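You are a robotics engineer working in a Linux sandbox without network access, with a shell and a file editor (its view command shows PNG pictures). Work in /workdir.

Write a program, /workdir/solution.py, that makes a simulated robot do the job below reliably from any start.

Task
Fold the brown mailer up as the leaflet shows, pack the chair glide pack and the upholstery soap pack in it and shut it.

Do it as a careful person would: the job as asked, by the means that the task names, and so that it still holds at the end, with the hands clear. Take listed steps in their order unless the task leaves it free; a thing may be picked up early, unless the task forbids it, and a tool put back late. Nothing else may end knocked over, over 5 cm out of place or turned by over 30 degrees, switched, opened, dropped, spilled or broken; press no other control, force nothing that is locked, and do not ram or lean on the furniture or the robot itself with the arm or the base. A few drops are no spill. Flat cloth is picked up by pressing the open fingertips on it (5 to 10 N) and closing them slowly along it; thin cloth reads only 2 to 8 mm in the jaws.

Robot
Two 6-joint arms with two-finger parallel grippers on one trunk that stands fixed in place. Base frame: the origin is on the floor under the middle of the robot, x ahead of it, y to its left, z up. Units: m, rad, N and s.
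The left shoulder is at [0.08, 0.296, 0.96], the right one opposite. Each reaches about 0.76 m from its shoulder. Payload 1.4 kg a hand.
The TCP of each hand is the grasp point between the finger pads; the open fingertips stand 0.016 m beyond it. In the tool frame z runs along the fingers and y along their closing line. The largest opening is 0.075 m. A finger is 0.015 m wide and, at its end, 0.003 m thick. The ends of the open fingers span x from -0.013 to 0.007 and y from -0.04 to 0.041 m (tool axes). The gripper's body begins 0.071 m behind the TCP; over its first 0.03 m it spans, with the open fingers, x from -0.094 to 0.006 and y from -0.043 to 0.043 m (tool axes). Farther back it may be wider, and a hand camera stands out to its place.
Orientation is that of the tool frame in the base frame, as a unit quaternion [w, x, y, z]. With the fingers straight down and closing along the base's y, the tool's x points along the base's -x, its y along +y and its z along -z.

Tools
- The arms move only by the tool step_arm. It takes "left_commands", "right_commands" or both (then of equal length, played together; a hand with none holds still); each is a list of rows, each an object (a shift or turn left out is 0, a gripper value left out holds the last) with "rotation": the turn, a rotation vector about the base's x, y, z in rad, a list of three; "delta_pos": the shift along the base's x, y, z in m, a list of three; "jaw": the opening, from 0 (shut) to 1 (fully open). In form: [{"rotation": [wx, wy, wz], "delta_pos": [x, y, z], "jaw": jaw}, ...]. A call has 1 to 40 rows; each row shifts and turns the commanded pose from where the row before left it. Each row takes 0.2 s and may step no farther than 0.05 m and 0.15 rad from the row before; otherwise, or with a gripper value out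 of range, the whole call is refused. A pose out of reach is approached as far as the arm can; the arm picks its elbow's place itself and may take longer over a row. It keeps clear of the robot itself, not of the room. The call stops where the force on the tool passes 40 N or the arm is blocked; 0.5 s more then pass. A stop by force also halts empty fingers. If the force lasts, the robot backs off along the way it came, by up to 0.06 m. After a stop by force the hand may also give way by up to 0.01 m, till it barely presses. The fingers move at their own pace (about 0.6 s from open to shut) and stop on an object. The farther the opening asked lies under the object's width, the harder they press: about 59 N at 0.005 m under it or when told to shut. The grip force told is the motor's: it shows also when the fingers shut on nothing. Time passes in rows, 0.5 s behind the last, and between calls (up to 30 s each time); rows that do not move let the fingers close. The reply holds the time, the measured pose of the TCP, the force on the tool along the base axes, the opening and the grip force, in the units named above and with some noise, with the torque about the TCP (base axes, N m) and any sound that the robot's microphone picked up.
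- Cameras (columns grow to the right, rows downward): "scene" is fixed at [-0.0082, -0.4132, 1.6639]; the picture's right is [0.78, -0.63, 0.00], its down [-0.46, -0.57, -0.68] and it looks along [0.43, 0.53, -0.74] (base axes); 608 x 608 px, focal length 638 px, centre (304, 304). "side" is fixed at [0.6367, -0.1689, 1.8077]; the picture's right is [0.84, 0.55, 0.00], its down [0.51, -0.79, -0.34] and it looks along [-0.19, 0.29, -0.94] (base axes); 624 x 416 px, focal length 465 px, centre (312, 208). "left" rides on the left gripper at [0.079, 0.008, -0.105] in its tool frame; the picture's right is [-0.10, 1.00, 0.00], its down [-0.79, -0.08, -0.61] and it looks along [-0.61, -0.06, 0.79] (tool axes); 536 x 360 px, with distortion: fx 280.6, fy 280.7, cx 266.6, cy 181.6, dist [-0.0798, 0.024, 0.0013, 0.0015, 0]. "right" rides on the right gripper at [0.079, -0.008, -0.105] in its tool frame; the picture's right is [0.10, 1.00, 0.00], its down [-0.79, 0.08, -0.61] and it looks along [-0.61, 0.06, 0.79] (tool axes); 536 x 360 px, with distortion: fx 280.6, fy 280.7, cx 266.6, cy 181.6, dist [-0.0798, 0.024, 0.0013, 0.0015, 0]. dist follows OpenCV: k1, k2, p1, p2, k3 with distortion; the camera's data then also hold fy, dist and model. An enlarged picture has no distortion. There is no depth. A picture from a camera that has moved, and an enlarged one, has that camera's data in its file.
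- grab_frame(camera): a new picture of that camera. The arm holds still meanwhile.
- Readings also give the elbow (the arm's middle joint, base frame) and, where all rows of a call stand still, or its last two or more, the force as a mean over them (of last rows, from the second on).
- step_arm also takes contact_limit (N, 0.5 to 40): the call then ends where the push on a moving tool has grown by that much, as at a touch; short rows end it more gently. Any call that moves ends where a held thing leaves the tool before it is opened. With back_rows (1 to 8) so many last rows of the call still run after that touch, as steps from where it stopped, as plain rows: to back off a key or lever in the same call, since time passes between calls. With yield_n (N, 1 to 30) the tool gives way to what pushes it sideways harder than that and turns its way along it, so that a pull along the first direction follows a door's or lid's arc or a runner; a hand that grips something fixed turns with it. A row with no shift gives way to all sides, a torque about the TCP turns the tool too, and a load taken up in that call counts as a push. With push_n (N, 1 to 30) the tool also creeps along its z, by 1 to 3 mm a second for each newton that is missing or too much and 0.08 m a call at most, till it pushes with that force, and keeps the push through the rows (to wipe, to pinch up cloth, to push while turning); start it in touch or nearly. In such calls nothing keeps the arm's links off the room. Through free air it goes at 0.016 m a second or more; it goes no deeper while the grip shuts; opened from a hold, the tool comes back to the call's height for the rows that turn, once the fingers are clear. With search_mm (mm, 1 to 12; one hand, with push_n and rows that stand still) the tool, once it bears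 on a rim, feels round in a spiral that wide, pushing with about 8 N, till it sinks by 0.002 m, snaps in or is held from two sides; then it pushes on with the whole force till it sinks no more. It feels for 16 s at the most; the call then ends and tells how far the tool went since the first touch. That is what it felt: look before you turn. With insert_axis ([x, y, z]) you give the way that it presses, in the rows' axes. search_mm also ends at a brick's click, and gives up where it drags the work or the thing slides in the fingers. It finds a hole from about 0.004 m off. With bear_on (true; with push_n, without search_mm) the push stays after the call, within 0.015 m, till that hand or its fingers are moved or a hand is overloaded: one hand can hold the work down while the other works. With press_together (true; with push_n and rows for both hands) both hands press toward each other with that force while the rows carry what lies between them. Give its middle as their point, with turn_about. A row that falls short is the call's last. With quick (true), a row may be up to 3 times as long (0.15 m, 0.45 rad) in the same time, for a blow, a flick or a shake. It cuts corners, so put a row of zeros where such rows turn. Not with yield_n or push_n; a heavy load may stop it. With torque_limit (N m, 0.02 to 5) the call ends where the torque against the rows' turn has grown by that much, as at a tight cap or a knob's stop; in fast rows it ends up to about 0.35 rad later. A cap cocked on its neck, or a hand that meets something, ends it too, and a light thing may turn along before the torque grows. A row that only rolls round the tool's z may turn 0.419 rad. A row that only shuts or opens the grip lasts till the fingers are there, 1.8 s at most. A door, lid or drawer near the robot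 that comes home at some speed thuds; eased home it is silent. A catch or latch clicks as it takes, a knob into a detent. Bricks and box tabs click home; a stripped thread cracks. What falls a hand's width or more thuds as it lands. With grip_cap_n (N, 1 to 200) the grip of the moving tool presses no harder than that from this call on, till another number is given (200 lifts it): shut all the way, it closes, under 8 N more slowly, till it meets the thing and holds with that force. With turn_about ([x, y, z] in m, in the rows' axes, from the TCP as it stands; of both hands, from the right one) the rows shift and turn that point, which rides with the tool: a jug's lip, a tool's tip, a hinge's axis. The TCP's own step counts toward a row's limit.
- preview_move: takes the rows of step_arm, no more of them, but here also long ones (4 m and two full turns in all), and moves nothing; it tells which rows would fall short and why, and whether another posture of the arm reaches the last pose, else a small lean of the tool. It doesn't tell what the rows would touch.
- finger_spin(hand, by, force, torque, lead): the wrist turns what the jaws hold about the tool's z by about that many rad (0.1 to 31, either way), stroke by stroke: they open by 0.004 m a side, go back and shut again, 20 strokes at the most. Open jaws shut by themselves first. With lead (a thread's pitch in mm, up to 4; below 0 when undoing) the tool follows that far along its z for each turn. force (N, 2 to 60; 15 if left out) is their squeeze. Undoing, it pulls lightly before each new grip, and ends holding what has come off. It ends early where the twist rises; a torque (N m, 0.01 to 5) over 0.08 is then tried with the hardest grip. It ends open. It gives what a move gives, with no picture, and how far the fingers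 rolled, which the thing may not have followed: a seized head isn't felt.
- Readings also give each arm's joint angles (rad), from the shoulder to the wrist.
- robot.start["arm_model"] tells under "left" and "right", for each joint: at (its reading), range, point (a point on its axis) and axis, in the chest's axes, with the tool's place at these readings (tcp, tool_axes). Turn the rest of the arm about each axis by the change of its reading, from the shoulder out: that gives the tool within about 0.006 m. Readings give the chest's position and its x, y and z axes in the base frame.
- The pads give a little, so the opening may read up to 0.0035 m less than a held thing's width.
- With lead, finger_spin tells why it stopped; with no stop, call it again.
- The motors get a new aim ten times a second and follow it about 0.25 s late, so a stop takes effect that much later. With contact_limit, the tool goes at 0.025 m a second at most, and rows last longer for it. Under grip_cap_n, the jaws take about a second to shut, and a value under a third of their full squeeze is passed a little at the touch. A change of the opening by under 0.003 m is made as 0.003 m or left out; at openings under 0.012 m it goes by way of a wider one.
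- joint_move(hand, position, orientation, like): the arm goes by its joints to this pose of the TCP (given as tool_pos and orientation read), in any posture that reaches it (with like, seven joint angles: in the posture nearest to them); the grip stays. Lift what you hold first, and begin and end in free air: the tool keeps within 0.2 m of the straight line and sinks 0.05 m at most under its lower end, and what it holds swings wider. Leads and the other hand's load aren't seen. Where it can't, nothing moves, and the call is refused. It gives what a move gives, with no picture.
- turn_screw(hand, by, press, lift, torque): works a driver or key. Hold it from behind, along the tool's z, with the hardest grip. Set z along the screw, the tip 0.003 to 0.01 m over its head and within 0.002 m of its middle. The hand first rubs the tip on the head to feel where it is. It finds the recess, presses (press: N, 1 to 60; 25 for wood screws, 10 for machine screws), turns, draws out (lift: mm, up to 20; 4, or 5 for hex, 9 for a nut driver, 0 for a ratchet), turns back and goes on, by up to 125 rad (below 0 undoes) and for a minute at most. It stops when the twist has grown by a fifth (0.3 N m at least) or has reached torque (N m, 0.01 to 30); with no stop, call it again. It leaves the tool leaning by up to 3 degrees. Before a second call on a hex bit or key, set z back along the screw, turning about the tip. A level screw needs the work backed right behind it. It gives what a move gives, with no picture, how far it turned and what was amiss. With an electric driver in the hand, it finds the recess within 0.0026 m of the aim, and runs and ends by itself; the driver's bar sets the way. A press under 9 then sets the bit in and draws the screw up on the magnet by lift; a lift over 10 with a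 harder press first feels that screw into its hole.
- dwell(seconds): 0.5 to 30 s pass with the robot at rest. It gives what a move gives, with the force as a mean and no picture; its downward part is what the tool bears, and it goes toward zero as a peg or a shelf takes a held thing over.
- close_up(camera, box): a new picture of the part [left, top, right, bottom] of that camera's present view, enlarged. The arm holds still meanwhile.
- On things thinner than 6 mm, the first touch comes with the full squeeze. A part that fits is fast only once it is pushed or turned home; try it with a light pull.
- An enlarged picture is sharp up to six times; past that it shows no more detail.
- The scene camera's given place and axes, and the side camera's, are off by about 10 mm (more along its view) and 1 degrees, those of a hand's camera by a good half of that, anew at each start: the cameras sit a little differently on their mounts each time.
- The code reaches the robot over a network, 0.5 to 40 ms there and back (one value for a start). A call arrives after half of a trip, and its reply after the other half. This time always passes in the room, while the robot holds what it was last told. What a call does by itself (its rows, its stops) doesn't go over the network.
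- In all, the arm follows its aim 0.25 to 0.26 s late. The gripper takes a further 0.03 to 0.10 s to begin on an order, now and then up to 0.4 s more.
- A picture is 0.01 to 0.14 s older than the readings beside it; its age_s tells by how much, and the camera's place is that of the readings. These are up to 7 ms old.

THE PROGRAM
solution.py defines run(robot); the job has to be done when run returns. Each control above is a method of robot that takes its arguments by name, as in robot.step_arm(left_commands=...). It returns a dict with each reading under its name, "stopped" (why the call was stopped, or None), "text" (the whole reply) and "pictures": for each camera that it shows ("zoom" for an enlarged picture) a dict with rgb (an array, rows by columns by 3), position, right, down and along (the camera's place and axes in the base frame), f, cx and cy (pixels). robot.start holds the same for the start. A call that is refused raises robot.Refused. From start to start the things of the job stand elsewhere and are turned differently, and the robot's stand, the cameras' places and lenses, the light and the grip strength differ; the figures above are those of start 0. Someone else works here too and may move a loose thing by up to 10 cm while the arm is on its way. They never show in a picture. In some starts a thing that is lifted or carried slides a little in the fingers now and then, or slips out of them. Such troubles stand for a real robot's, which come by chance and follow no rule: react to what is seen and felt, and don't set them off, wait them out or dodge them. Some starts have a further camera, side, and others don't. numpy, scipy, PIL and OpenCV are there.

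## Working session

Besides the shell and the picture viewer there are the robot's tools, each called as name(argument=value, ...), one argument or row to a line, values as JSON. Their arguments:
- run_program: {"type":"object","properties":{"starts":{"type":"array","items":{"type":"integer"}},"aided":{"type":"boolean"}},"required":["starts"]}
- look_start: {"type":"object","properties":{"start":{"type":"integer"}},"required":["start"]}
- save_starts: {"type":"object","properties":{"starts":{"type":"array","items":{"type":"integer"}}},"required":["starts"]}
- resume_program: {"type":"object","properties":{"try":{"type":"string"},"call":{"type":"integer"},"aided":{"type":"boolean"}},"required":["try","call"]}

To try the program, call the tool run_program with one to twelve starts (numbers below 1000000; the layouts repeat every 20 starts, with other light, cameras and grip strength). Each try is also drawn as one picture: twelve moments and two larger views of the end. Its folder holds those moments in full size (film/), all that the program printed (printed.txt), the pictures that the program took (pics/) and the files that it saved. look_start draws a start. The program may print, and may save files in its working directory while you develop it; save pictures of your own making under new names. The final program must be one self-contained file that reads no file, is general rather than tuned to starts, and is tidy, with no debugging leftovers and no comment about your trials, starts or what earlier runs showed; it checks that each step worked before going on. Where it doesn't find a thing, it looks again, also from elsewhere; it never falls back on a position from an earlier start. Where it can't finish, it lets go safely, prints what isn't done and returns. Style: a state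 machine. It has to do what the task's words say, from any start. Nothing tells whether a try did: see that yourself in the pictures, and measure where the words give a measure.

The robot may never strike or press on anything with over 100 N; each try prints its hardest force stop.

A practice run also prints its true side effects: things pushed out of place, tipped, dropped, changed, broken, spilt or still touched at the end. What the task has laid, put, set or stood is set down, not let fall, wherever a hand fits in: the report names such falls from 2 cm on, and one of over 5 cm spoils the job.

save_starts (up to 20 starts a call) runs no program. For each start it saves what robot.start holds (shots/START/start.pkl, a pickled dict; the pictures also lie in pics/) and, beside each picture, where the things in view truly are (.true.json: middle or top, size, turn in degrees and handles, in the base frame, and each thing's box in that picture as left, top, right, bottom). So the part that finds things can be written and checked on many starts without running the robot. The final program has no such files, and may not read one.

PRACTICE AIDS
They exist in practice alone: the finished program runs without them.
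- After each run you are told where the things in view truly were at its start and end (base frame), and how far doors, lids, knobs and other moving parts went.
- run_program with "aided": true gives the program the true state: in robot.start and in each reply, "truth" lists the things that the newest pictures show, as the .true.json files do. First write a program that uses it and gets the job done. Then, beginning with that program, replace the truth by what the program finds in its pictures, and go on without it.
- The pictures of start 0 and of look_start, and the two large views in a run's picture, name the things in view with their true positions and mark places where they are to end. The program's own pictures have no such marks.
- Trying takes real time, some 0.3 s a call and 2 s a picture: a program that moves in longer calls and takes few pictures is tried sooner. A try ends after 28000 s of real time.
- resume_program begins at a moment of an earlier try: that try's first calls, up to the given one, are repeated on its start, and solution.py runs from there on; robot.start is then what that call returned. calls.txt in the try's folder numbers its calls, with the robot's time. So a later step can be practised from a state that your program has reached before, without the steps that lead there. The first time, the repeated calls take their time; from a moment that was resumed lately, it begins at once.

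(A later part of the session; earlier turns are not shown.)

View /workdir/v/a.png

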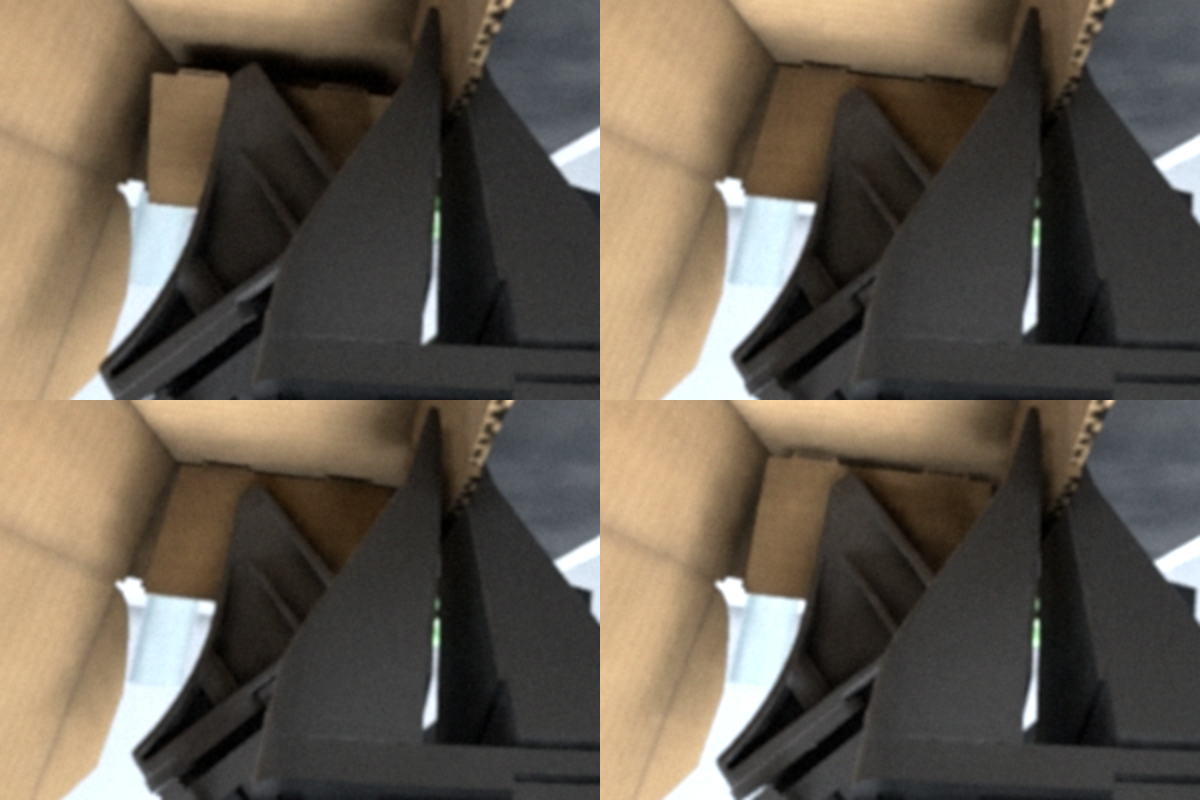

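```bash
cd /workdir/dev; wc -l *.py; cat c7_job.py
```

```text
    18 an.py
    52 base.py
    11 build.py
   101 c0_cam.py
   151 c1_kin.py
   278 c2_arm.py
   109 c3_box.py
   274 c4_see.py
    82 c5_pack.py
   219 c6_hands.py
   758 c7_job.py
    10 c8_run.py
     7 c_head.py
   101 d_dev.py
    91 dry.py
     8 e.py
     4 ed.py
    19 fitcol.py
    26 lay.py
    25 lib.py
    11 lk.py
    16 mont.py
     7 opt.py
    11 plot.py
    12 rect.py
    17 stats.py
     7 t.py
    13 t2.py
    37 t3.py
    13 t4.py
     9 t_ear.py
    26 ta.py
    13 x1.py
  2536 total
# ------------------------------------------------------------------ the job

FRONT_END, BACK_END = -1, 1
END = {FRONT_END: "front", BACK_END: "back"}
SWIVELS = (0, 0.5, -0.5)

# The outline of the shut fingers, in millimetres from their tip.
SHUT_FINGERS = np.vstack([np.linspace(a, b, 12) * (1, s, 1) for s in (1, -1) for a, b in (
    ((7, 2, 0), (9, 8, -29)), ((-6, 2, 0), (-34, 8, -29)), ((9, 8, -29), (10, 22, -70)),
    ((-34, 8, -29), (-83, 22, -70)))])


def touching(box, name, u, v, tool, gap=0.0):
    """Where the shut fingertips are when the fingers just touch a panel's outer face, and the way into it."""
    axes = box.frame(name)[0]
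    points = SHUT_FINGERS @ (axes.T @ tool).T + (u, v, 0)
    outline = PANELS[name][3].astype(np.float32)
    over = [cv2.pointPolygonTest(outline, (point[0], point[1]), False) >= 0 for point in points]
    return box.on(name, u, v, -points[over, 2].max() - gap), axes[:, 2]


def outer_pad(box, s, u, z, roll, pitch, opening):
    """The pose in which the end of the outer finger's pad is at (u, z), across a side wall."""
    return box.at(s * (u - opening / 2 * cos(roll)), 0, z + opening / 2 * sin(roll)), box.hand(s * roll, pitch)


def tipped(box, tilt, lift):
    """The mailer with its floor tilted, standing on its front wall's edge, which rises by the angle lift."""
    axes = box.axes @ rot_x(rad(tilt))
    crease = box.at(0, -119 + 62.5 * cos(lift), 62.5 * sin(lift))
    return Mailer(crease + 0.0565 * axes[:, 1], axes, box.angles)


def carried(pose, before, after):
    """Where a hand must be that held the mailer in this pose before it was moved."""
    change = after.axes @ before.axes.T
    return after.centre + change @ (pose[0] - before.centre), change @ pose[1]


class Job(Hands):
    """The steps of the job, each with its own motions."""

    def __init__(self, robot):
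        super().__init__(robot)
        self.found = self.calibrated = False
        self.locked = set()
        self.packs = [Pack("chair glide pack", (0.085, 0.05, 0.019), "red"),
                      Pack("upholstery soap pack", (0.075, 0.045, 0.018), "purple")]

    def held_creases(self):
        """The creases that the locked side walls hold, which need no measuring."""
        return [name for name in CREASES for s in self.locked
                if name in END.values() or name.startswith(NAME[s]) and "wing" not in name]

    def check(self, *moved):
        self.look(moved, self.held_creases())

    def expect(self, angles):
        self.box = self.box.bent(angles)

    def site(self, x, beside, turned=0.0):
        """The mailer at that distance from the robot, that far left of the mat's middle and turned to the right."""
        return Mailer(vec(x, self.mat[1] + beside, self.box.centre[2]), rot_z(-rad(90 + turned)), self.box.angles)

    def far_left(self):
        """From 0 to 1: how hard it is for the right hand to reach the mat."""
        return np.interp(self.mat[1], (0.2, 0.3), (0, 1))

    def site_for(self, s):
        """Where the mailer stands while this hand works on its side."""
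        if s == LEFT:
            return self.site(WORK_X, -0.08, -4 * self.far_left())
        return self.site(WORK_X, np.clip(0.2 - self.mat[1], -0.07, -0.005))

    def flat_site(self):
        """Where the flat blank has most room; with its right flap raised it can lie farther right."""
        return self.site(min(WORK_X, self.mat[0] - 0.085), -0.07 if self.box.flap(RIGHT) > 30 else -0.015)

    def lies_at(self, site, slack=1.0):
        return (np.linalg.norm(site.centre - self.box.centre) < 0.016 * np.sqrt(slack)
                and abs(wrap(site.yaw - self.box.yaw)) < 0.08 * slack)

    def slide(self, s, site):
        """Slide the mailer to a site by the wall that this hand holds, and hold it down there."""
        path, start = self.path(s).line(force=np.zeros(3), rows=2), self.box
        grasp = path.tip, path.tool
        for f in parts(1 + int(np.linalg.norm(site.centre - start.centre) / 0.008 + abs(wrap(site.yaw - start.yaw)) / 0.05)):
            path.line(*carried(grasp, start, start.toward(site, f)), rows=1)
        self.box = Mailer(site.centre, site.axes, start.angles)
        self.go(path.wait(2).line(force=-10 * EZ, rows=2).wait(2))

    def free_hands(self):
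        if self.holding:
            for s in list(self.holding):
                self.let_go(s)
            self.check()

    # Finding the blank and laying it ready

    def find(self):
        self.box = None
        for swivel in SWIVELS:
            self.stand_by(swivel)
            for camera in ("left", "right", "scene"):
                view = self.view(camera)
                blank = blank_in_view(find_blank(view, TABLE_GUESS), view)
                if blank is not None:
                    self.box = Mailer(vec(*blank.centre[:2], TABLE_GUESS), rot_z(blank.yaw))
                    self.sight_blank(3)
                    self.found = True
                    return
        raise Unfinished("the mailer was not found")

    def centred(self):
        return self.lies_at(self.flat_site())

    def centre(self):
        """Slide the blank to its site under the fingertips: of both hands, or of the left one past a raised flap."""
        start, goal = self.box, self.flat_site()
        spots = {s: [(s * 122, 0), (s * 114, 86), (s * 104, 185)] for s in self.arms}
        if start.flap(RIGHT) > 30:
            spots = {LEFT: [(0, 52)]}

        def pose(s, choice, box, height=3):
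            spot, lean = choice
            return box.at(*spot, height), leaning_home(self.arms[s], start.toward(goal, 0.5).at(*spot, 0), lean)

        chosen = {s: easiest(self.arms[s], [(spot, lean) for lean in (12, 24, 36) for spot in spots[s]],
                             lambda choice: [pose(s, choice, box, height) for box in (start, goal) for height in (3, 70)])
                  for s in spots}
        self.fly(*(self.path(s).grip(0).travel(*pose(s, chosen[s], start, 70)) for s in chosen))
        paths = {s: self.path(s).line(*pose(s, chosen[s], start, 15), rows=4).line(*pose(s, chosen[s], start), rows=3)
                 .line(force=-6 * EZ, rows=3) for s in chosen}
        ends = {s: pose(s, chosen[s], goal)[0] for s in chosen}
        for s, path in paths.items():
            path.line(force=-6 * EZ + 3 * (ends[s] - path.tip) / max(np.linalg.norm(ends[s] - path.tip), 0.005), rows=2)
            for f in parts(14):
                path.line(*pose(s, chosen[s], start.toward(goal, f)), rows=1)
        self.box = goal
        self.go(*(path.wait(2) for path in paths.values()))
        lags = {s: (ends[s] - self.arms[s].tip()[0]) * (1, 1, 0) for s in chosen}
        self.go(*(self.path(s).line(ends[s] + lags[s], rows=3).wait(2).line(ends[s], force=-6 * EZ, rows=1)
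                  .line(force=np.zeros(3), rows=2).line(ends[s] + 0.07 * EZ, rows=4) for s in chosen))
        self.look(fixed=CREASES)

    def calibrate_fully(self):
        self.stand_by()
        self.sight_blank(8)
        sighted = self.box
        self.look(fixed=CREASES)
        self.calibrated = np.linalg.norm(self.box.centre - sighted.centre) < 0.005

    # Folding

    def raise_flap(self, s):
        """Lift the edge of an inner wall off the mat and crease it, so that it can be taken hold of."""
        box = self.box
        self.press(-s, -s * 30, 10)

        def pad(u, z):
            return outer_pad(box, s, u, z, 7, pitch, 45)

        def push(inward, down=0.0):
            return box.way(-s * inward, 0, -down)

        pitch = easiest(self.arms[s], (0, 10, 20, 30), lambda pitch: [
            outer_pad(box, s, u, z, 7, pitch, 45) for u, z in ((229, 0), (135, 40), (200, 100))])
        self.fly(self.path(s).grip(45).swing(*pad(229, 70)))
        path = self.path(s).line(*pad(229, 8)).wait(1)
        if box.flap(s) < 12:
            # Pushed inward at this height, the card gives way at the outer one of its two close creases.
            for u, z, inward, down, rows in ((228, 0, 0, 2.5, 4), (223, 0, 4, 2, 5), (223, -1, 3, 7, 3),
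                                             (222, -1, 6, 7, 2), (222, 0, 5, 1, 2), (221, 20, 4.2, 0, 2),
                                             (213, 46, 4.2, 0.4, 2), (206, 54, 5.2, 1.3, 2), (198, 54, 7, 2.7, 5),
                                             (198, 54, 7, 2.7, 2), (170, 45, 2, 0, 4)):
                path.line(*pad(u, z), force=push(inward, down), rows=rows)
        else:
            path.line(*pad(228, 1))
            for angle in np.linspace(20, 100, 15):
                path.line(*pad(160 + 63 * cos(angle), 63 * sin(angle) - 20), force=push(2 * (angle < 60)), rows=1)
        self.go(path.line(*pad(136, 36), force=push(1.5)).wait(8))
        self.go(self.backed_out(self.path(s).line(*pad(165, 42), force=push(0)).line(*pad(207, 36)), 0.1))
        self.expect({NAME[s] + " top": 55 - box.angles[NAME[s] + " inner"]})
        self.let_go(-s)
        self.check(NAME[s] + " top")

    def fold_front_and_back(self):
        """Carry the blank tilted by its left flap, crease the front wall, and swing the back wall over."""
        start = self.box
        site = self.site(WORK_X, -0.075, 9 * self.far_left())
        flap = start.flap(LEFT) + 2

        def on_flap(box, pitch, off=0.0):
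            tool = box.hand(flap - 88, pitch)
            return box.at(-157 - 36 * cos(flap), 15, 1.5 + 36 * sin(flap)) - off * tool[:, 2], tool

        pitch = easiest(self.arms[LEFT], (-8, -2, 4, 10, 16), lambda pitch: [
            on_flap(box, pitch, off) for box in (start, site) for off in (0, 0.07)])
        self.pinch(LEFT, *on_flap(start, pitch), 38, 0.07, "flap")
        grasp = self.arms[LEFT].tip(planned=True)

        def tilt(path, box, angle, lift):
            return path.line(*carried(grasp, start, tipped(box, angle, lift)), rows=1)

        def behind_lid(floor, angle, back, v):
            """The pose of the right hand's shut fingers behind the lid."""
            steep = angle + back
            rise, swing = np.interp(steep, (100, 150), (28, 42)), np.interp(steep, (55, 155), (15, 20))
            roll = np.interp(steep, (55, 155), (20, 70))
            tool = site.axes @ tool_axes(vec(-cos(rise) * cos(swing), cos(rise) * sin(swing), -sin(rise)),
                                         vec(0, -cos(roll), -sin(roll)))
            return floor.bent({"back": back}).on("lid", 52, v, np.interp(steep, (55, 120, 155), (-14, -7, -3))), tool

        def swing_back(first, last):
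            path = self.path(RIGHT)
            for back in sweep(first, last, 14):
                path.line(*behind_lid(site, 0, back, np.interp(back, (90, 140), (205, 165))), rows=1)
            return path

        left = self.path(LEFT)
        for f in parts(12):
            tilt(left, start.toward(site, f), 30 * f, 30 * f)
        self.box = site
        self.go(left.wait(1))

        pin, tool = site.at(35, -85, 3), site.hand(20, 9, 85)
        self.go(self.come_to(RIGHT, pin - 0.025 * tool[:, 2], tool, 0, 0.055))
        left = self.path(LEFT)
        for f in parts(6):
            tilt(left, site, 30 + 10 * f, 30 - 30 * f)
        self.go(left, self.path(RIGHT).line(pin, rows=6).line(force=-8 * EZ, rows=3).wait(1))
        left = self.path(LEFT)
        for angle in sweep(40, 55, 8):
            tilt(left, site, angle, 0)
        self.go(left.wait(2))
        self.robot.dwell(seconds=15)
        left = self.path(LEFT)
        for f in parts(5):
            tilt(left, site, 55 - f, 28 * f)
        self.go(left, self.backed_out(self.path(RIGHT).wait(2).line(force=np.zeros(3), rows=2), 0.11).wait(1))

        self.go(self.come_to(RIGHT, *behind_lid(tipped(site, 54, 28), 54, -9, 250), 0, 0.1))
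        left, right = self.path(LEFT), self.path(RIGHT)
        for f in parts(16):
            angle, lift = 54 * (1 - f), 28 * max(0, 1 - 2 * f)
            tilt(left, site, angle, lift)
            right.line(*behind_lid(tipped(site, angle, lift), angle, 99 * f - 9, 250 - 45 * f), rows=1)
        self.go(left.wait(2), right.wait(2))
        self.go(swing_back(90, 157).wait(2))
        self.robot.dwell(seconds=25)
        right = swing_back(157, 80)
        self.go(right.line(right.tip - 0.09 * right.tool[:, 2]))
        self.expect({"front": 29, "back": 81})
        self.rest(RIGHT)
        self.let_go(LEFT)
        self.check("front", "back")

    def hold_front(self, s):
        """Stand the front wall upright with this hand, slide the mailer to where the other works, and hold it."""
        if self.holding.get(s) == "front wall":
            return
        self.free_hands()

        def pose(box, angle, off=0.0):
            box = box.bent({"front": angle})
            return (box.on("front", s * 50, -84.5, THICK / 2 - off),
                    box.frame("front")[0] @ rot_x(HALF_PI) @ box.axes.T @ box.hand(s * 29, 0, s * 90))

        box, resting = self.box, self.box.angles["front"]
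        angle = max(resting, min(resting + 30, 62))
        self.pinch(s, *pose(box, angle, 28 * np.tan(rad(angle - resting))), 41, 0.055, "front wall")
        path = self.path(s).line(*pose(box, angle), rows=3).line(force=-6 * EZ * (angle < 80), rows=2)
        for step in sweep(angle, 91, 6):
            path.line(*pose(box, step))
        self.go(path)
        self.expect({"front": 90})
        self.slide(s, self.site_for(-s))
        self.check()

    def push_over(self, s, name, pose, first, last, force):
        """Push a panel round with the shut fingers, hold it there till its crease has set, and let it come back."""
        def at(angle, gap=0.0):
            angles, u, v, tool = pose(angle)
            tip, inward = touching(self.box.bent(angles), name, u, v, tool, gap)
            return tip, tool, inward

        tip, tool, _ = at(first - 4, 8)
        path = self.come_to(s, tip, tool, 0, 0.04)
        for angle in sweep(first, last, int((last - first) / 7)):
            tip, tool, inward = at(angle)
            path.line(tip, tool, force=force(angle) * inward)
        self.go(path.wait(2))
        self.robot.dwell(seconds=15)
        path, free = self.path(s), 0.65 * (last - 12) - 5
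        for angle in sweep(last, free + 3, 5):
            tip, tool, inward = at(angle)
            path.line(tip, tool, force=force(last) * inward * max(0, angle - free - 15) / 60)
        self.go(self.backed_out(path.line(at(free, 6)[0]), max(0.11, path.tip[2] - self.box.centre[2] + 0.03)))

    def brace_back(self, s):
        """Press the floor with this hand so that its body keeps the loose back wall from tipping forward."""
< truncated lines 337-501 >
...ivot + turn(rad(angle) * np.cross(along, across)) @ (first - pivot) for angle in range(0, 36, 7)]
        tool = easiest(arm, [leaning_home(arm, first, lean) for lean in (20, 26, 32, 38, 44)],
                       lambda tool: [(first - 0.012 * across + height * EZ, tool) for height in (0, 0.05)])
        self.fly(self.path(RIGHT).grip(0).travel(first - 0.012 * across + 0.05 * EZ, tool))
        path = self.path(RIGHT).line(first - 0.012 * across, speed=0.05)
        for point in way:
            path.line(point, speed=0.03)
        self.go(path.wait(2).line(way[-2]).line(path.tip + 0.06 * EZ))

    def pick(self, pack):
        """Take a pack up; give the lean of the hand that holds it."""
        arm, height = self.arms[RIGHT], self.box.centre[2]
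        self.find_pack(pack)
        for _ in range(6):
            crosswise = abs(pack.axes[:, 0] @ unit((pack.centre - arm_root(arm.hand)) * (1, 1, 0))) < 0.8
            grasp = self.grasp_for(pack, 0.025 if crosswise else 0.004)
            if grasp is None:
                self.turn_pack(pack)
                self.find_pack(pack)
                continue
            self.fly(self.path(RIGHT).grip(75).travel(grasp[0] + 0.055 * EZ, grasp[1]))
            expected = pack.centre
            if not pack.locate([self.view("right")], height, lambda point: np.linalg.norm(point - expected) < 0.15):
                self.find_pack(pack)
                continue
            grasp = self.grasp_for(pack, 0.004)
            if grasp and np.linalg.norm(pack.centre - expected) < 0.02:
                break
        else:
            raise Unfinished(f"the {pack.name} cannot be taken hold of")
        tip, tool, lean = grasp
        if np.linalg.norm(turn_of(tool @ arm.tip(planned=True)[1].T)) > 0.3:
            self.fly(self.path(RIGHT).travel(tip + 0.055 * EZ, tool))
        self.take(pack, tip, tool)
        self.go(self.path(RIGHT).line(tip + 0.055 * EZ))
        return lean

    def take(self, pack, tip, tool):
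        """Lower the open fingers round a pack, shut them, and check that they hold it by its width."""
        self.go(self.path(RIGHT).line(tip + 0.025 * EZ, tool).line(tip, speed=0.03).wait(2))
        self.go(self.path(RIGHT).grip(0, 7), grip_cap_n=30)
        self.holding[RIGHT], pack.taken_at = pack, (tip, tool)
        if abs(self.arms[RIGHT].width + 0.001 - pack.size[1]) > 0.005:
            raise Unfinished(f"the {pack.name} was missed")

    def set_down(self, pack, tip, tool):
        """Lower the held pack till it bears on the mailer's floor, and let go of it."""
        path = self.path(RIGHT).line(tip + 0.012 * EZ, tool)
        self.go(path.wait(2))
        tip = tip + np.clip(path.tip - self.arms[RIGHT].tip()[0], -0.006, 0.006) * (0.7, 0.7, 0)
        path = self.path(RIGHT).line(tip, speed=0.02).line(force=-1.5 * EZ, rows=2).wait(1)
        self.go(path.line(force=np.zeros(3), rows=1).line(path.tip + 0.001 * EZ))
        self.go(self.path(RIGHT).grip(1000 * pack.size[1] + 9, 5))
        del self.holding[RIGHT]

    def lies_inside(self, pack, u, roll):
        """Look down into the mailer and tell whether a pack lies on its floor."""
        box = self.box
        self.fly(self.path(RIGHT).line(box.at(u, -6, 105), box.hand(roll, 31), speed=0.08).grip(75, 2))
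        view = self.view("right")
        return pack.locate([view.hide(box.walls_toward(view.place))], box.centre[2] + THICK / 1000,
                           lambda point: np.all(np.abs(box.local(point)[:2]) < (85, 60)))

    def stow(self, pack, u, roll):
        """Set a pack down on the mailer's floor, clear of where the wings and the tuck flap come in."""
        self.make_room()
        box = self.box
        if pack.taken_at is None or not self.lies_inside(pack, u, roll):
            lean = self.pick(pack)
            pitch = np.clip(lean, 29, 36 - roll / 4)
            tool, z = box.hand(roll, pitch), 7 + 40 * sin(abs(lean - pitch)) + 25 * sin(roll)
            path = self.path(RIGHT).travel(box.at(225, -8, z + 85), tool)
            self.go(path.line(box.at(u, 0, z + 80), speed=0.1).wait(2))
            self.set_down(pack, box.at(u, 5, z), tool)
        pack.packed = self.lies_inside(pack, u, roll)
        corners = box.local(pack.corners())
        if pack.packed and (np.abs(corners[:, 0]).max() > 80 or corners[:, 1].min() < -51):
            skew = wrap(2 * (pack.yaw - box.yaw - HALF_PI)) / 2
            tool, z = box.hand(roll, 32), 8 + 25 * sin(roll)
            self.go(self.path(RIGHT).grip(1000 * pack.size[1] + 14, 2))
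            self.take(pack, box.at(*box.local(pack.centre)[:2] + (0, 3), z), rot_z(np.clip(skew, -0.3, 0.3)) @ tool)
            self.set_down(pack, box.at(u, 5, z), tool)
            pack.packed = self.lies_inside(pack, u, roll)
        self.fly(self.path(RIGHT).line(box.at(195, -20, 135), speed=0.12))
        self.check()

    # Shutting

    def hold_side(self, s, site=None):
        """Take a side wall between the fingers, slide the mailer to its site and hold it down."""
        if self.holding.get(s) == "side wall":
            return
        self.free_hands()
        self.pinch(s, self.box.at(s * 89.8, -17, 43), self.box.hand(s * 2, 40), 38, 0.052, "side wall", 0.006, 0.013)
        self.slide(s, site or (self.site_for(LEFT) if s == RIGHT else self.site(WORK_X, -0.08)))
        self.check()

    def fold_tuck(self):
        self.hold_side(LEFT)
        start = self.box

        def pose(tuck, lid):
            box = start.bent({"tuck": tuck, "lid": lid})
            return (box.on("tuck", 48, 259.5),
                    box.frame("tuck")[0] @ tool_axes(-vec(sin(65), cos(65), 0), vec(cos(65), -sin(65), 0)))

        tuck, lid = start.angles["tuck"], start.angles["lid"]
        self.pinch(RIGHT, *pose(tuck, lid), 52, 0.07, "tuck flap")
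        path = self.path(RIGHT)
        for f in parts(12):
            path.line(*pose(tuck + f * (105 - tuck), lid + f * (-25 - lid)))
        self.go(path.wait(2))
        self.robot.dwell(seconds=15)
        path = self.path(RIGHT)
        for f in parts(6):
            path.line(*pose(105 - 45 * f, 25 * f - 25))
        self.go(path.wait(1).grip(38, 4).line(path.tip - 0.07 * path.tool[:, 2]), may_lose=True)
        del self.holding[RIGHT]
        self.expect({"tuck": 58, "lid": 0})
        self.check("tuck")

    def fold_wing(self, s):
        self.hold_side(-s)
        name, box = NAME[s] + " wing", self.box

        def pose(angle):
            tool = box.hand(s * np.interp(angle, (0, 160), (46, 55)), np.interp(angle, (0, 90, 160), (10, 35, 50)))
            return {name: angle}, s * 121, 182, tool

        first = box.angles[name] - 4
        self.push_over(s, name, pose, first, 162, lambda angle: 2.3 * min(1, (angle - first) / 20))
        self.expect({name: 88})
        self.check(name)

    def shut(self):
        """Straddle lid and tuck flap with one hand, bring the flap in behind the front wall, and press the lid home."""
        self.free_hands()
        box, arm = self.box, self.arms[LEFT]
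        top, tool = box.at(90.5, 0, 66), box.hand(45, 15)
        path = self.come_to(RIGHT, top + 0.015 * EZ, tool, 0, 0.05)
        self.go(path.line(top, rows=4).line(force=-14 * EZ, rows=3).wait(1))
        self.holding[RIGHT] = "wall's top"

        def tool_at(pitch):
            return box.axes @ rot_x(rad(pitch)) @ box.axes.T @ box.hand(-22, 0, -90)

        def straddle(lid, tuck, down, pitch, slack):
            bent, across = box.bent({"lid": lid, "tuck": tuck}), box.way(0, cos(pitch), sin(pitch))
            front, normal = bent.on("tuck", 0, 229.5 + down, 0), bent.frame("lid")[0][:, 2]
            opening = np.clip(1000 * (bent.on("lid", 0, 0, 0) - front) @ normal / (across @ normal) + slack, 10, 72)
            return front + across * opening / 2000, tool_at(pitch), opening

        def on_lid(lid, along, opening, pitch):
            rear = box.bent({"lid": lid}).on("lid", 0, 119.4 + along, 0)
            return rear - box.way(0, cos(pitch), sin(pitch)) * opening / 2000, tool_at(pitch), opening

        def follow(offset, tip, tool, opening, back, down):
            """Go on to a pose; give the offset that makes up for how far the hand was pushed off it."""
            self.go(self.path(LEFT).grip(opening).line(tip + offset, tool, force=box.way(0, back, -down), rows=3)
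                    .wait(1), may_lose=True)
            return np.clip(offset + 0.6 * (tip - arm.tip()[0]), -0.025, 0.025)

        # Each stage: lid, tuck flap, the front finger's place on it, pitch, slack in the jaws, push back and down.
        stages = np.array([(box.angles["lid"], box.angles["tuck"], 40, 6, 20, 0, 0), (15, 76, 40, 6, 20, 0, 1.5),
                           (30, 90, 40, 5, 13, 0.5, 2.5), (42, 104, 40, 4, 1, 1, 4.5), (51, 114, 40, 4, -1, 0, 5),
                           (59, 117, 40, 9, -1, -1.2, 5), (69, 112, 36, 17, -1, -2.5, 3.5)])
        tip, tool, opening = straddle(*stages[0, :5])
        above = tip + 0.023 * EZ
        self.fly(self.path(LEFT).grip(opening).swing(above + box.way(-0.1, 0, 0), tool).line(above))
        offset = np.zeros(3)
        for before, after in zip(stages, stages[1:]):
            for stage in before + np.outer(parts(3), after - before):
                offset = follow(offset, *straddle(*stage[:5]), *stage[5:])
        offset *= 0.5
        for stage in ((71, 52, 62, 14), (73, 56, 68, 10), (76, 60, 72, 6), (81, 64, 72, 5), (86, 64, 72, 5),
                      (90, 64, 72, 5)):
            offset = follow(offset, *on_lid(*stage), -2 * (stage[0] < 80), 4)
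        self.go(self.path(LEFT).line(force=-5 * EZ, rows=2).wait(3))
        self.robot.dwell(seconds=20)
        path = self.path(LEFT).line(force=np.zeros(3), rows=2)
        self.go(path.line(path.tip + 0.09 * EZ), may_lose=True)
        self.expect({"lid": 90, "tuck": 89, "left wing": 89, "right wing": 89})
        self.let_go(RIGHT)
        self.check("lid")

    # After a step has failed

    def withdraw(self):
        """Let go of everything, setting a pack down first, and take both hands up."""
        for s, arm in self.arms.items():
            held = self.holding.pop(s, None)
            if isinstance(held, Pack) and arm.width > 0.015:
                self.put_back(*held.taken_at)
            arm.give_in()
            self.go(self.path(s).wait(3), may_lose=True)
            path = self.path(s).grip(1000 * arm.width + 20, 4)
            if path.tip[2] < TABLE_GUESS + 0.12:
                path.reachable_part(path.tip - path.tool[:, 2] * 0.11)
            self.go(path, may_lose=True)

    def put_back(self, tip, tool):
        """Set the held pack down where it was taken from."""
        path = self.path(RIGHT)
        if np.linalg.norm((path.tip - tip)[:2]) > 0.05:
            path.reachable_part(vec(*path.tip[:2], tip[2] + 0.09)).travel(tip + 0.055 * EZ, tool)
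        self.go(path.line(tip + 0.012 * EZ, tool).line(tip, speed=0.02).wait(2), may_lose=True)

    def search(self):
        """Look for the mailer from farther away, from one place after the other, and measure it anew."""
        loose = [name for name in CREASES if name not in self.held_creases() and "inner" not in name]
        for swivel in SWIVELS:
            self.stand_by(swivel)
            self.box = find_nearby(self.box, [self.view(NAME[s]) for s in self.arms])
            try:
                return self.check(*loose)
            except Unfinished as trouble:
                print(trouble)
        raise Unfinished("the mailer was lost from sight")

    def recover(self):
        self.withdraw()
        if self.calibrated:
            self.search()
        else:
            self.found = False


class State:
    """A state of the job: what is done in it, when it is over, and the state to go back to if it fails."""

    def __init__(self, name, act, is_over, back_to=None, tries=3):
        self.name, self.act, self.is_over = name, act, is_over
        self.back_to, self.tries = back_to or name, tries


def make_states(job):
    def bent(name, least):
        return lambda: job.box.angles[name] >= least

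    def flap_bent(s, least):
        return lambda: job.box.flap(s) >= least

    states = [State("find the mailer", job.find, lambda: job.found, tries=5),
              State("lay it ready", job.centre, job.centred, "find the mailer", 5),
              State("calibrate", job.calibrate_fully, lambda: job.calibrated and job.centred(), "find the mailer")]
    states += [State("raise the right flap", partial(job.raise_flap, RIGHT), flap_bent(RIGHT, 42), tries=6),
               State("make room on the left", job.centre, job.centred, tries=4),
               State("raise the left flap", partial(job.raise_flap, LEFT), flap_bent(LEFT, 42), tries=6)]
    states += [State("fold the front and back walls", job.fold_front_and_back, bent("back", 55))]
    for s in (LEFT, RIGHT):
        side = NAME[s]
        states += [State(f"fold the {side} {END[end]} ear", partial(job.fold_ear, s, end),
                         bent(f"{side} {END[end]} ear", 78)) for end in (BACK_END, FRONT_END)]
        states += [State(f"fold the {side} flap", partial(job.fold_flap, s), flap_bent(s, 88)),
                   State(f"stand the back wall up for the {side} wall", partial(job.straighten_back, s),
                         bent("back", 79)),
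                   State(f"lock the {side} wall", partial(job.roll_side, s), lambda s=s: s in job.locked,
                         f"fold the {side} back ear", 5)]
    states += [State(f"pack the {pack.name}", partial(job.stow, pack, u, roll), lambda pack=pack: pack.packed, tries=5)
               for pack, u, roll in zip(job.packs, (-37, 27), (12, 0))]
    return states + [State("fold the left wing", partial(job.fold_wing, LEFT), bent("left wing", 78)),
                     State("fold the tuck flap", job.fold_tuck, bent("tuck", 45)),
                     State("fold the right wing", partial(job.fold_wing, RIGHT), bent("right wing", 78)),
                     State("shut the lid", job.shut, bent("lid", 84), "fold the left wing")]


def attempt(job, name, act):
    """Do something; tell whether it ran to its end."""
    try:
        act()
    except (Unfinished, job.robot.Refused) as trouble:
        print(f"{name}: {trouble}")
        return False
    return True


def work(job, states, index=0):
    """Go through the states; give those that are left undone."""
    names = [state.name for state in states]
    while index < len(states):
        state = states[index]
        if state.is_over():
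            index += 1
            continue
        if not state.tries:
            break
        state.tries -= 1
        job.enter(state, index)
        if not (attempt(job, state.name, state.act) or any(attempt(job, "recover", job.recover) for _ in range(3))):
            break
        if not state.is_over():
            index = names.index(state.back_to)
    return names[index:]
```

```bash
cd /workdir/dev; sed -n 268,445p c7_job.py
```

```text
        box, resting = self.box, self.box.angles["front"]
        angle = max(resting, min(resting + 30, 62))
        self.pinch(s, *pose(box, angle, 28 * np.tan(rad(angle - resting))), 41, 0.055, "front wall")
        path = self.path(s).line(*pose(box, angle), rows=3).line(force=-6 * EZ * (angle < 80), rows=2)
        for step in sweep(angle, 91, 6):
            path.line(*pose(box, step))
        self.go(path)
        self.expect({"front": 90})
        self.slide(s, self.site_for(-s))
        self.check()

    def push_over(self, s, name, pose, first, last, force):
        """Push a panel round with the shut fingers, hold it there till its crease has set, and let it come back."""
        def at(angle, gap=0.0):
            angles, u, v, tool = pose(angle)
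            tip, inward = touching(self.box.bent(angles), name, u, v, tool, gap)
            return tip, tool, inward

        tip, tool, _ = at(first - 4, 8)
        path = self.come_to(s, tip, tool, 0, 0.04)
        for angle in sweep(first, last, int((last - first) / 7)):
            tip, tool, inward = at(angle)
            path.line(tip, tool, force=force(angle) * inward)
        self.go(path.wait(2))
        self.robot.dwell(seconds=15)
        path, free = self.path(s), 0.65 * (last - 12) - 5
        for angle in sweep(last, free + 3, 5):
            tip, tool, inward = at(angle)
            path.line(tip, tool, force=force(last) * inward * max(0, angle - free - 15) / 60)
        self.go(self.backed_out(path.line(at(free, 6)[0]), max(0.11, path.tip[2] - self.box.centre[2] + 0.03)))

    def brace_back(self, s):
        """Press the floor with this hand so that its body keeps the loose back wall from tipping forward."""
        if not self.lies_at(self.site_for(-s), 4):
            self.hold_front(s)
        if self.holding.get(s) != "floor":
            self.free_hands()
            self.press(s, s * 30, 10, [(25, 20)])

    def fold_ear(self, s, end):
        if end == BACK_END and not self.locked:
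            self.brace_back(-s)
        else:
            self.hold_front(-s)
        name, box = f"{NAME[s]} {END[end]} ear", self.box
        back = box.angles["back"]

        def front_pose(angle):
            tool = box.hand(s * 15, np.interp(angle, (0, 70, 150), (21, 18, 12)))
            return {name: angle}, s * np.interp(angle, (0, 60), (130.3, 126.3)), -90.5, tool

        def back_pose(angle):
            """The hand winds between the wing and the flap, and a loose back wall gives way to it."""
            roll, pitch, spin, loaded = (np.interp(angle, (-4, 10, 25, 45, 70, 160), values) for values in (
                (42, 40, 36, 32, 16, 18), (14, 11, 26, 32, 46, 45), (12, -8, -13, -14, -13, 0), (81, 81, 81, 81, 80, 60)))
            wall = back if self.locked else np.interp(angle - box.angles[name], (0, 10), (back, loaded))
            return ({name: angle, "back": wall}, s * np.interp(angle, (0, 60), (130.3, 126.3)), 90.5,
                    box.hand(s * roll, pitch, s * spin))

        first = max(0, box.angles[name] - 5)
        self.push_over(s, name, back_pose if end == BACK_END else front_pose, first, 160,
                       lambda angle: 1.5 * min(1, (angle - first) / 20))
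        self.expect({name: 90, "back": back if self.locked or end == FRONT_END else 65})
        if self.holding[-s] == "floor":
            self.let_go(-s)
        self.check(name, *[NAME[s] + " wing"] * (end == BACK_END))

    def fold_flap(self, s):
        self.hold_front(-s)
        top, inner, box = NAME[s] + " top", NAME[s] + " inner", self.box
        first, kink = box.flap(s), box.angles[inner]

        def pose(angle):
            return ({top: angle - kink, inner: kink}, s * 205, 0,
                    box.hand(s * np.interp(angle, (50, 100, 160), (30, 10, 8)), 25))

        self.push_over(s, inner, pose, first, 168, lambda angle: 3 * min(1, (angle - first) / 70))
        self.expect({top: 102 - kink})
        self.check(top)

    def straighten_back(self, s):
        """Nudge the lid forward till the back wall stands upright."""
        self.hold_front(-s)
        box, tool = self.box, self.box.hand(s * 55, 22, s * 70)

        def behind(angle, gap):
            return box.bent({"back": angle}).on("lid", s * 64, 238, -gap)

        self.fly(self.path(s).swing(box.at(s * 160, 0, 200), tool))
        path = self.come_to(s, behind(box.angles["back"], 20), tool, 0, 0.05)
        for angle in np.linspace(box.angles["back"], 98, 6):
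            path.line(behind(angle, 12))
        path.wait(5).line(behind(76, 16))
        self.go(path.line(path.tip - 0.06 * tool[:, 2]))
        self.expect({"back": 83})
        self.check("back")

    def roll_side(self, s):
        """Raise a side wall over its ears, roll the inner wall down inside, and squeeze till the tabs lock."""
        self.hold_front(-s)
        box, holder = self.box, self.arms[-s]

        def pad(u, z, roll, opening, steep=0.0):
            tip, tool = outer_pad(box, s, u, z, roll, 28 + 17 * steep, opening)
            return tip + box.way(0, 0.028 * steep, 0), tool

        under = self.come_to(s, *pad(161, 4, 45, 75), 75, 0.09).line(*pad(151, 4, 45, 75), rows=3)
        held, force = holder.tip(planned=True), holder.force
        tipping = self.path(-s).line(force=0.3 * force, rows=2)
        self.go(tipping.swivel(box.at(-s * 93, 0, 0), box.way(0, -s * rad(4), 0), 3).wait(2))
        self.go(under)
        path = self.path(s).wait(2)
        for angle in sweep(15, 90, 13):
            out, reach = np.interp(angle, (15, 45), (13, 2.5)), np.interp(angle, (15, 45, 90), (57, 50, 48))
            path.line(*pad(93.3 + reach * cos(angle) + out * sin(angle), 1.5 + reach * sin(angle) - out * cos(angle),
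                           45, 75), force=2 * box.way(-s * sin(angle), 0, cos(angle)))
        self.go(path.wait(2), self.path(-s).line(*held, force=force, rows=4), may_lose=True)
        path = self.path(s)
        for roll, opening, steep in ((37, 70, 0.2), (29, 64, 0.4), (21, 58, 0.6), (14, 54, 0.8), (9, 50, 1)):
            path.grip(opening).line(*pad(95.5, 50, roll, opening, steep))
        path.wait(3)
        for z, opening, roll, down in ((50, 50, 7, 3), (42, 49, 6, 5), (34, 48, 5, 6), (26, 46, 4, 7),
                                       (19, 44, 3, 7), (13, 42, 2, 6)):
            path.grip(opening).line(*pad(95.5, z - opening * sin(roll), roll, opening, 1),
                                    force=box.way(-s * 1.5, 0, -down), rows=2)
        self.go(path.wait(3), may_lose=True)
        self.heard = ""
        self.go(self.path(s).line(force=-2 * EZ, rows=2).grip(27).line(*pad(95.5, 15, 1, 27, 1), rows=3).wait(1),
                may_lose=True)
        self.go(self.path(s).grip(0).line(*pad(95.5, 16, 1, 10, 1), force=np.zeros(3), rows=2).wait(6), may_lose=True)
        doubled = 0.006 < self.arms[s].width < 0.012
        # The palm presses on the wall's top, so that the tabs sink into the slots.
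        self.go(self.path(s).wait(3).line(*pad(95.5, 12, 1, 10, 1), force=-18 * EZ, rows=6).wait(3),
                grip_cap_n=3, may_lose=True)
        self.go(self.path(s).wait(8).grip(26, 4).line(force=np.zeros(3), rows=4), grip_cap_n=1, may_lose=True)
        self.go(self.path(s).line(*pad(95.5, 80, 1, 10, 0.7)).line(*pad(95.5, 120, 1, 10), speed=0.1),
                grip_cap_n=FULL_GRIP, may_lose=True)
        side = NAME[s]
        self.expect({side + " outer": 89.6, side + " top": 84, side + " inner": 95.5, side + " front ear": 90,
                     side + " back ear": 90, "front": 90, "back": 89.5})
        if doubled and "click" in self.heard:
            self.locked.add(s)
            self.check()
        else:
            self.check(side + " outer", side + " inner", side + " top", "back")

    # Packing

    def make_room(self):
        """Stand the folded mailer where the right hand reaches into it, and let go of it."""
        far = self.far_left()
        goal = self.site(WORK_X - 0.02 * far, -0.08 - 0.03 * far, -28 * far)
        if not self.lies_at(goal):
            if LEFT in self.holding:
                self.slide(LEFT, goal)
            else:
                self.hold_side(RIGHT, goal)
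        self.free_hands()

    def find_pack(self, pack):
        """Look for a pack on the table beside the mat, from one place after the other."""
        height, arm = self.box.centre[2], self.arms[RIGHT]

        def outside(point):
            return np.any(np.abs(self.box.local(point)[:2]) > (95, 60)) and point[1] < self.mat[1] + 0.245

        for x, beside, heading in ((-0.06, -0.36, 0), (-0.06, -0.46, 0.2), (-0.08, -0.3, -0.6), (-0.12, -0.3, 0.6)):
            tip = vec(np.clip(self.mat[0] + x, 0.33, 0.47), self.mat[1] + beside, height + 0.19)
            tool = easiest(arm, [rot_z(heading) @ rot_y(-rad(lean)) @ DOWN for lean in (10, 20, 30)],
                           lambda tool: [(tip, tool)])
            self.fly(self.path(RIGHT).grip(75).travel(tip, tool).wait(1))
            if pack.locate([self.view("right")], height, outside):
                return
        self.rest(RIGHT)
        if not pack.locate([self.view(camera) for camera in ("left", "scene")], height, outside):
            raise Unfinished(f"the {pack.name} was not found")
```

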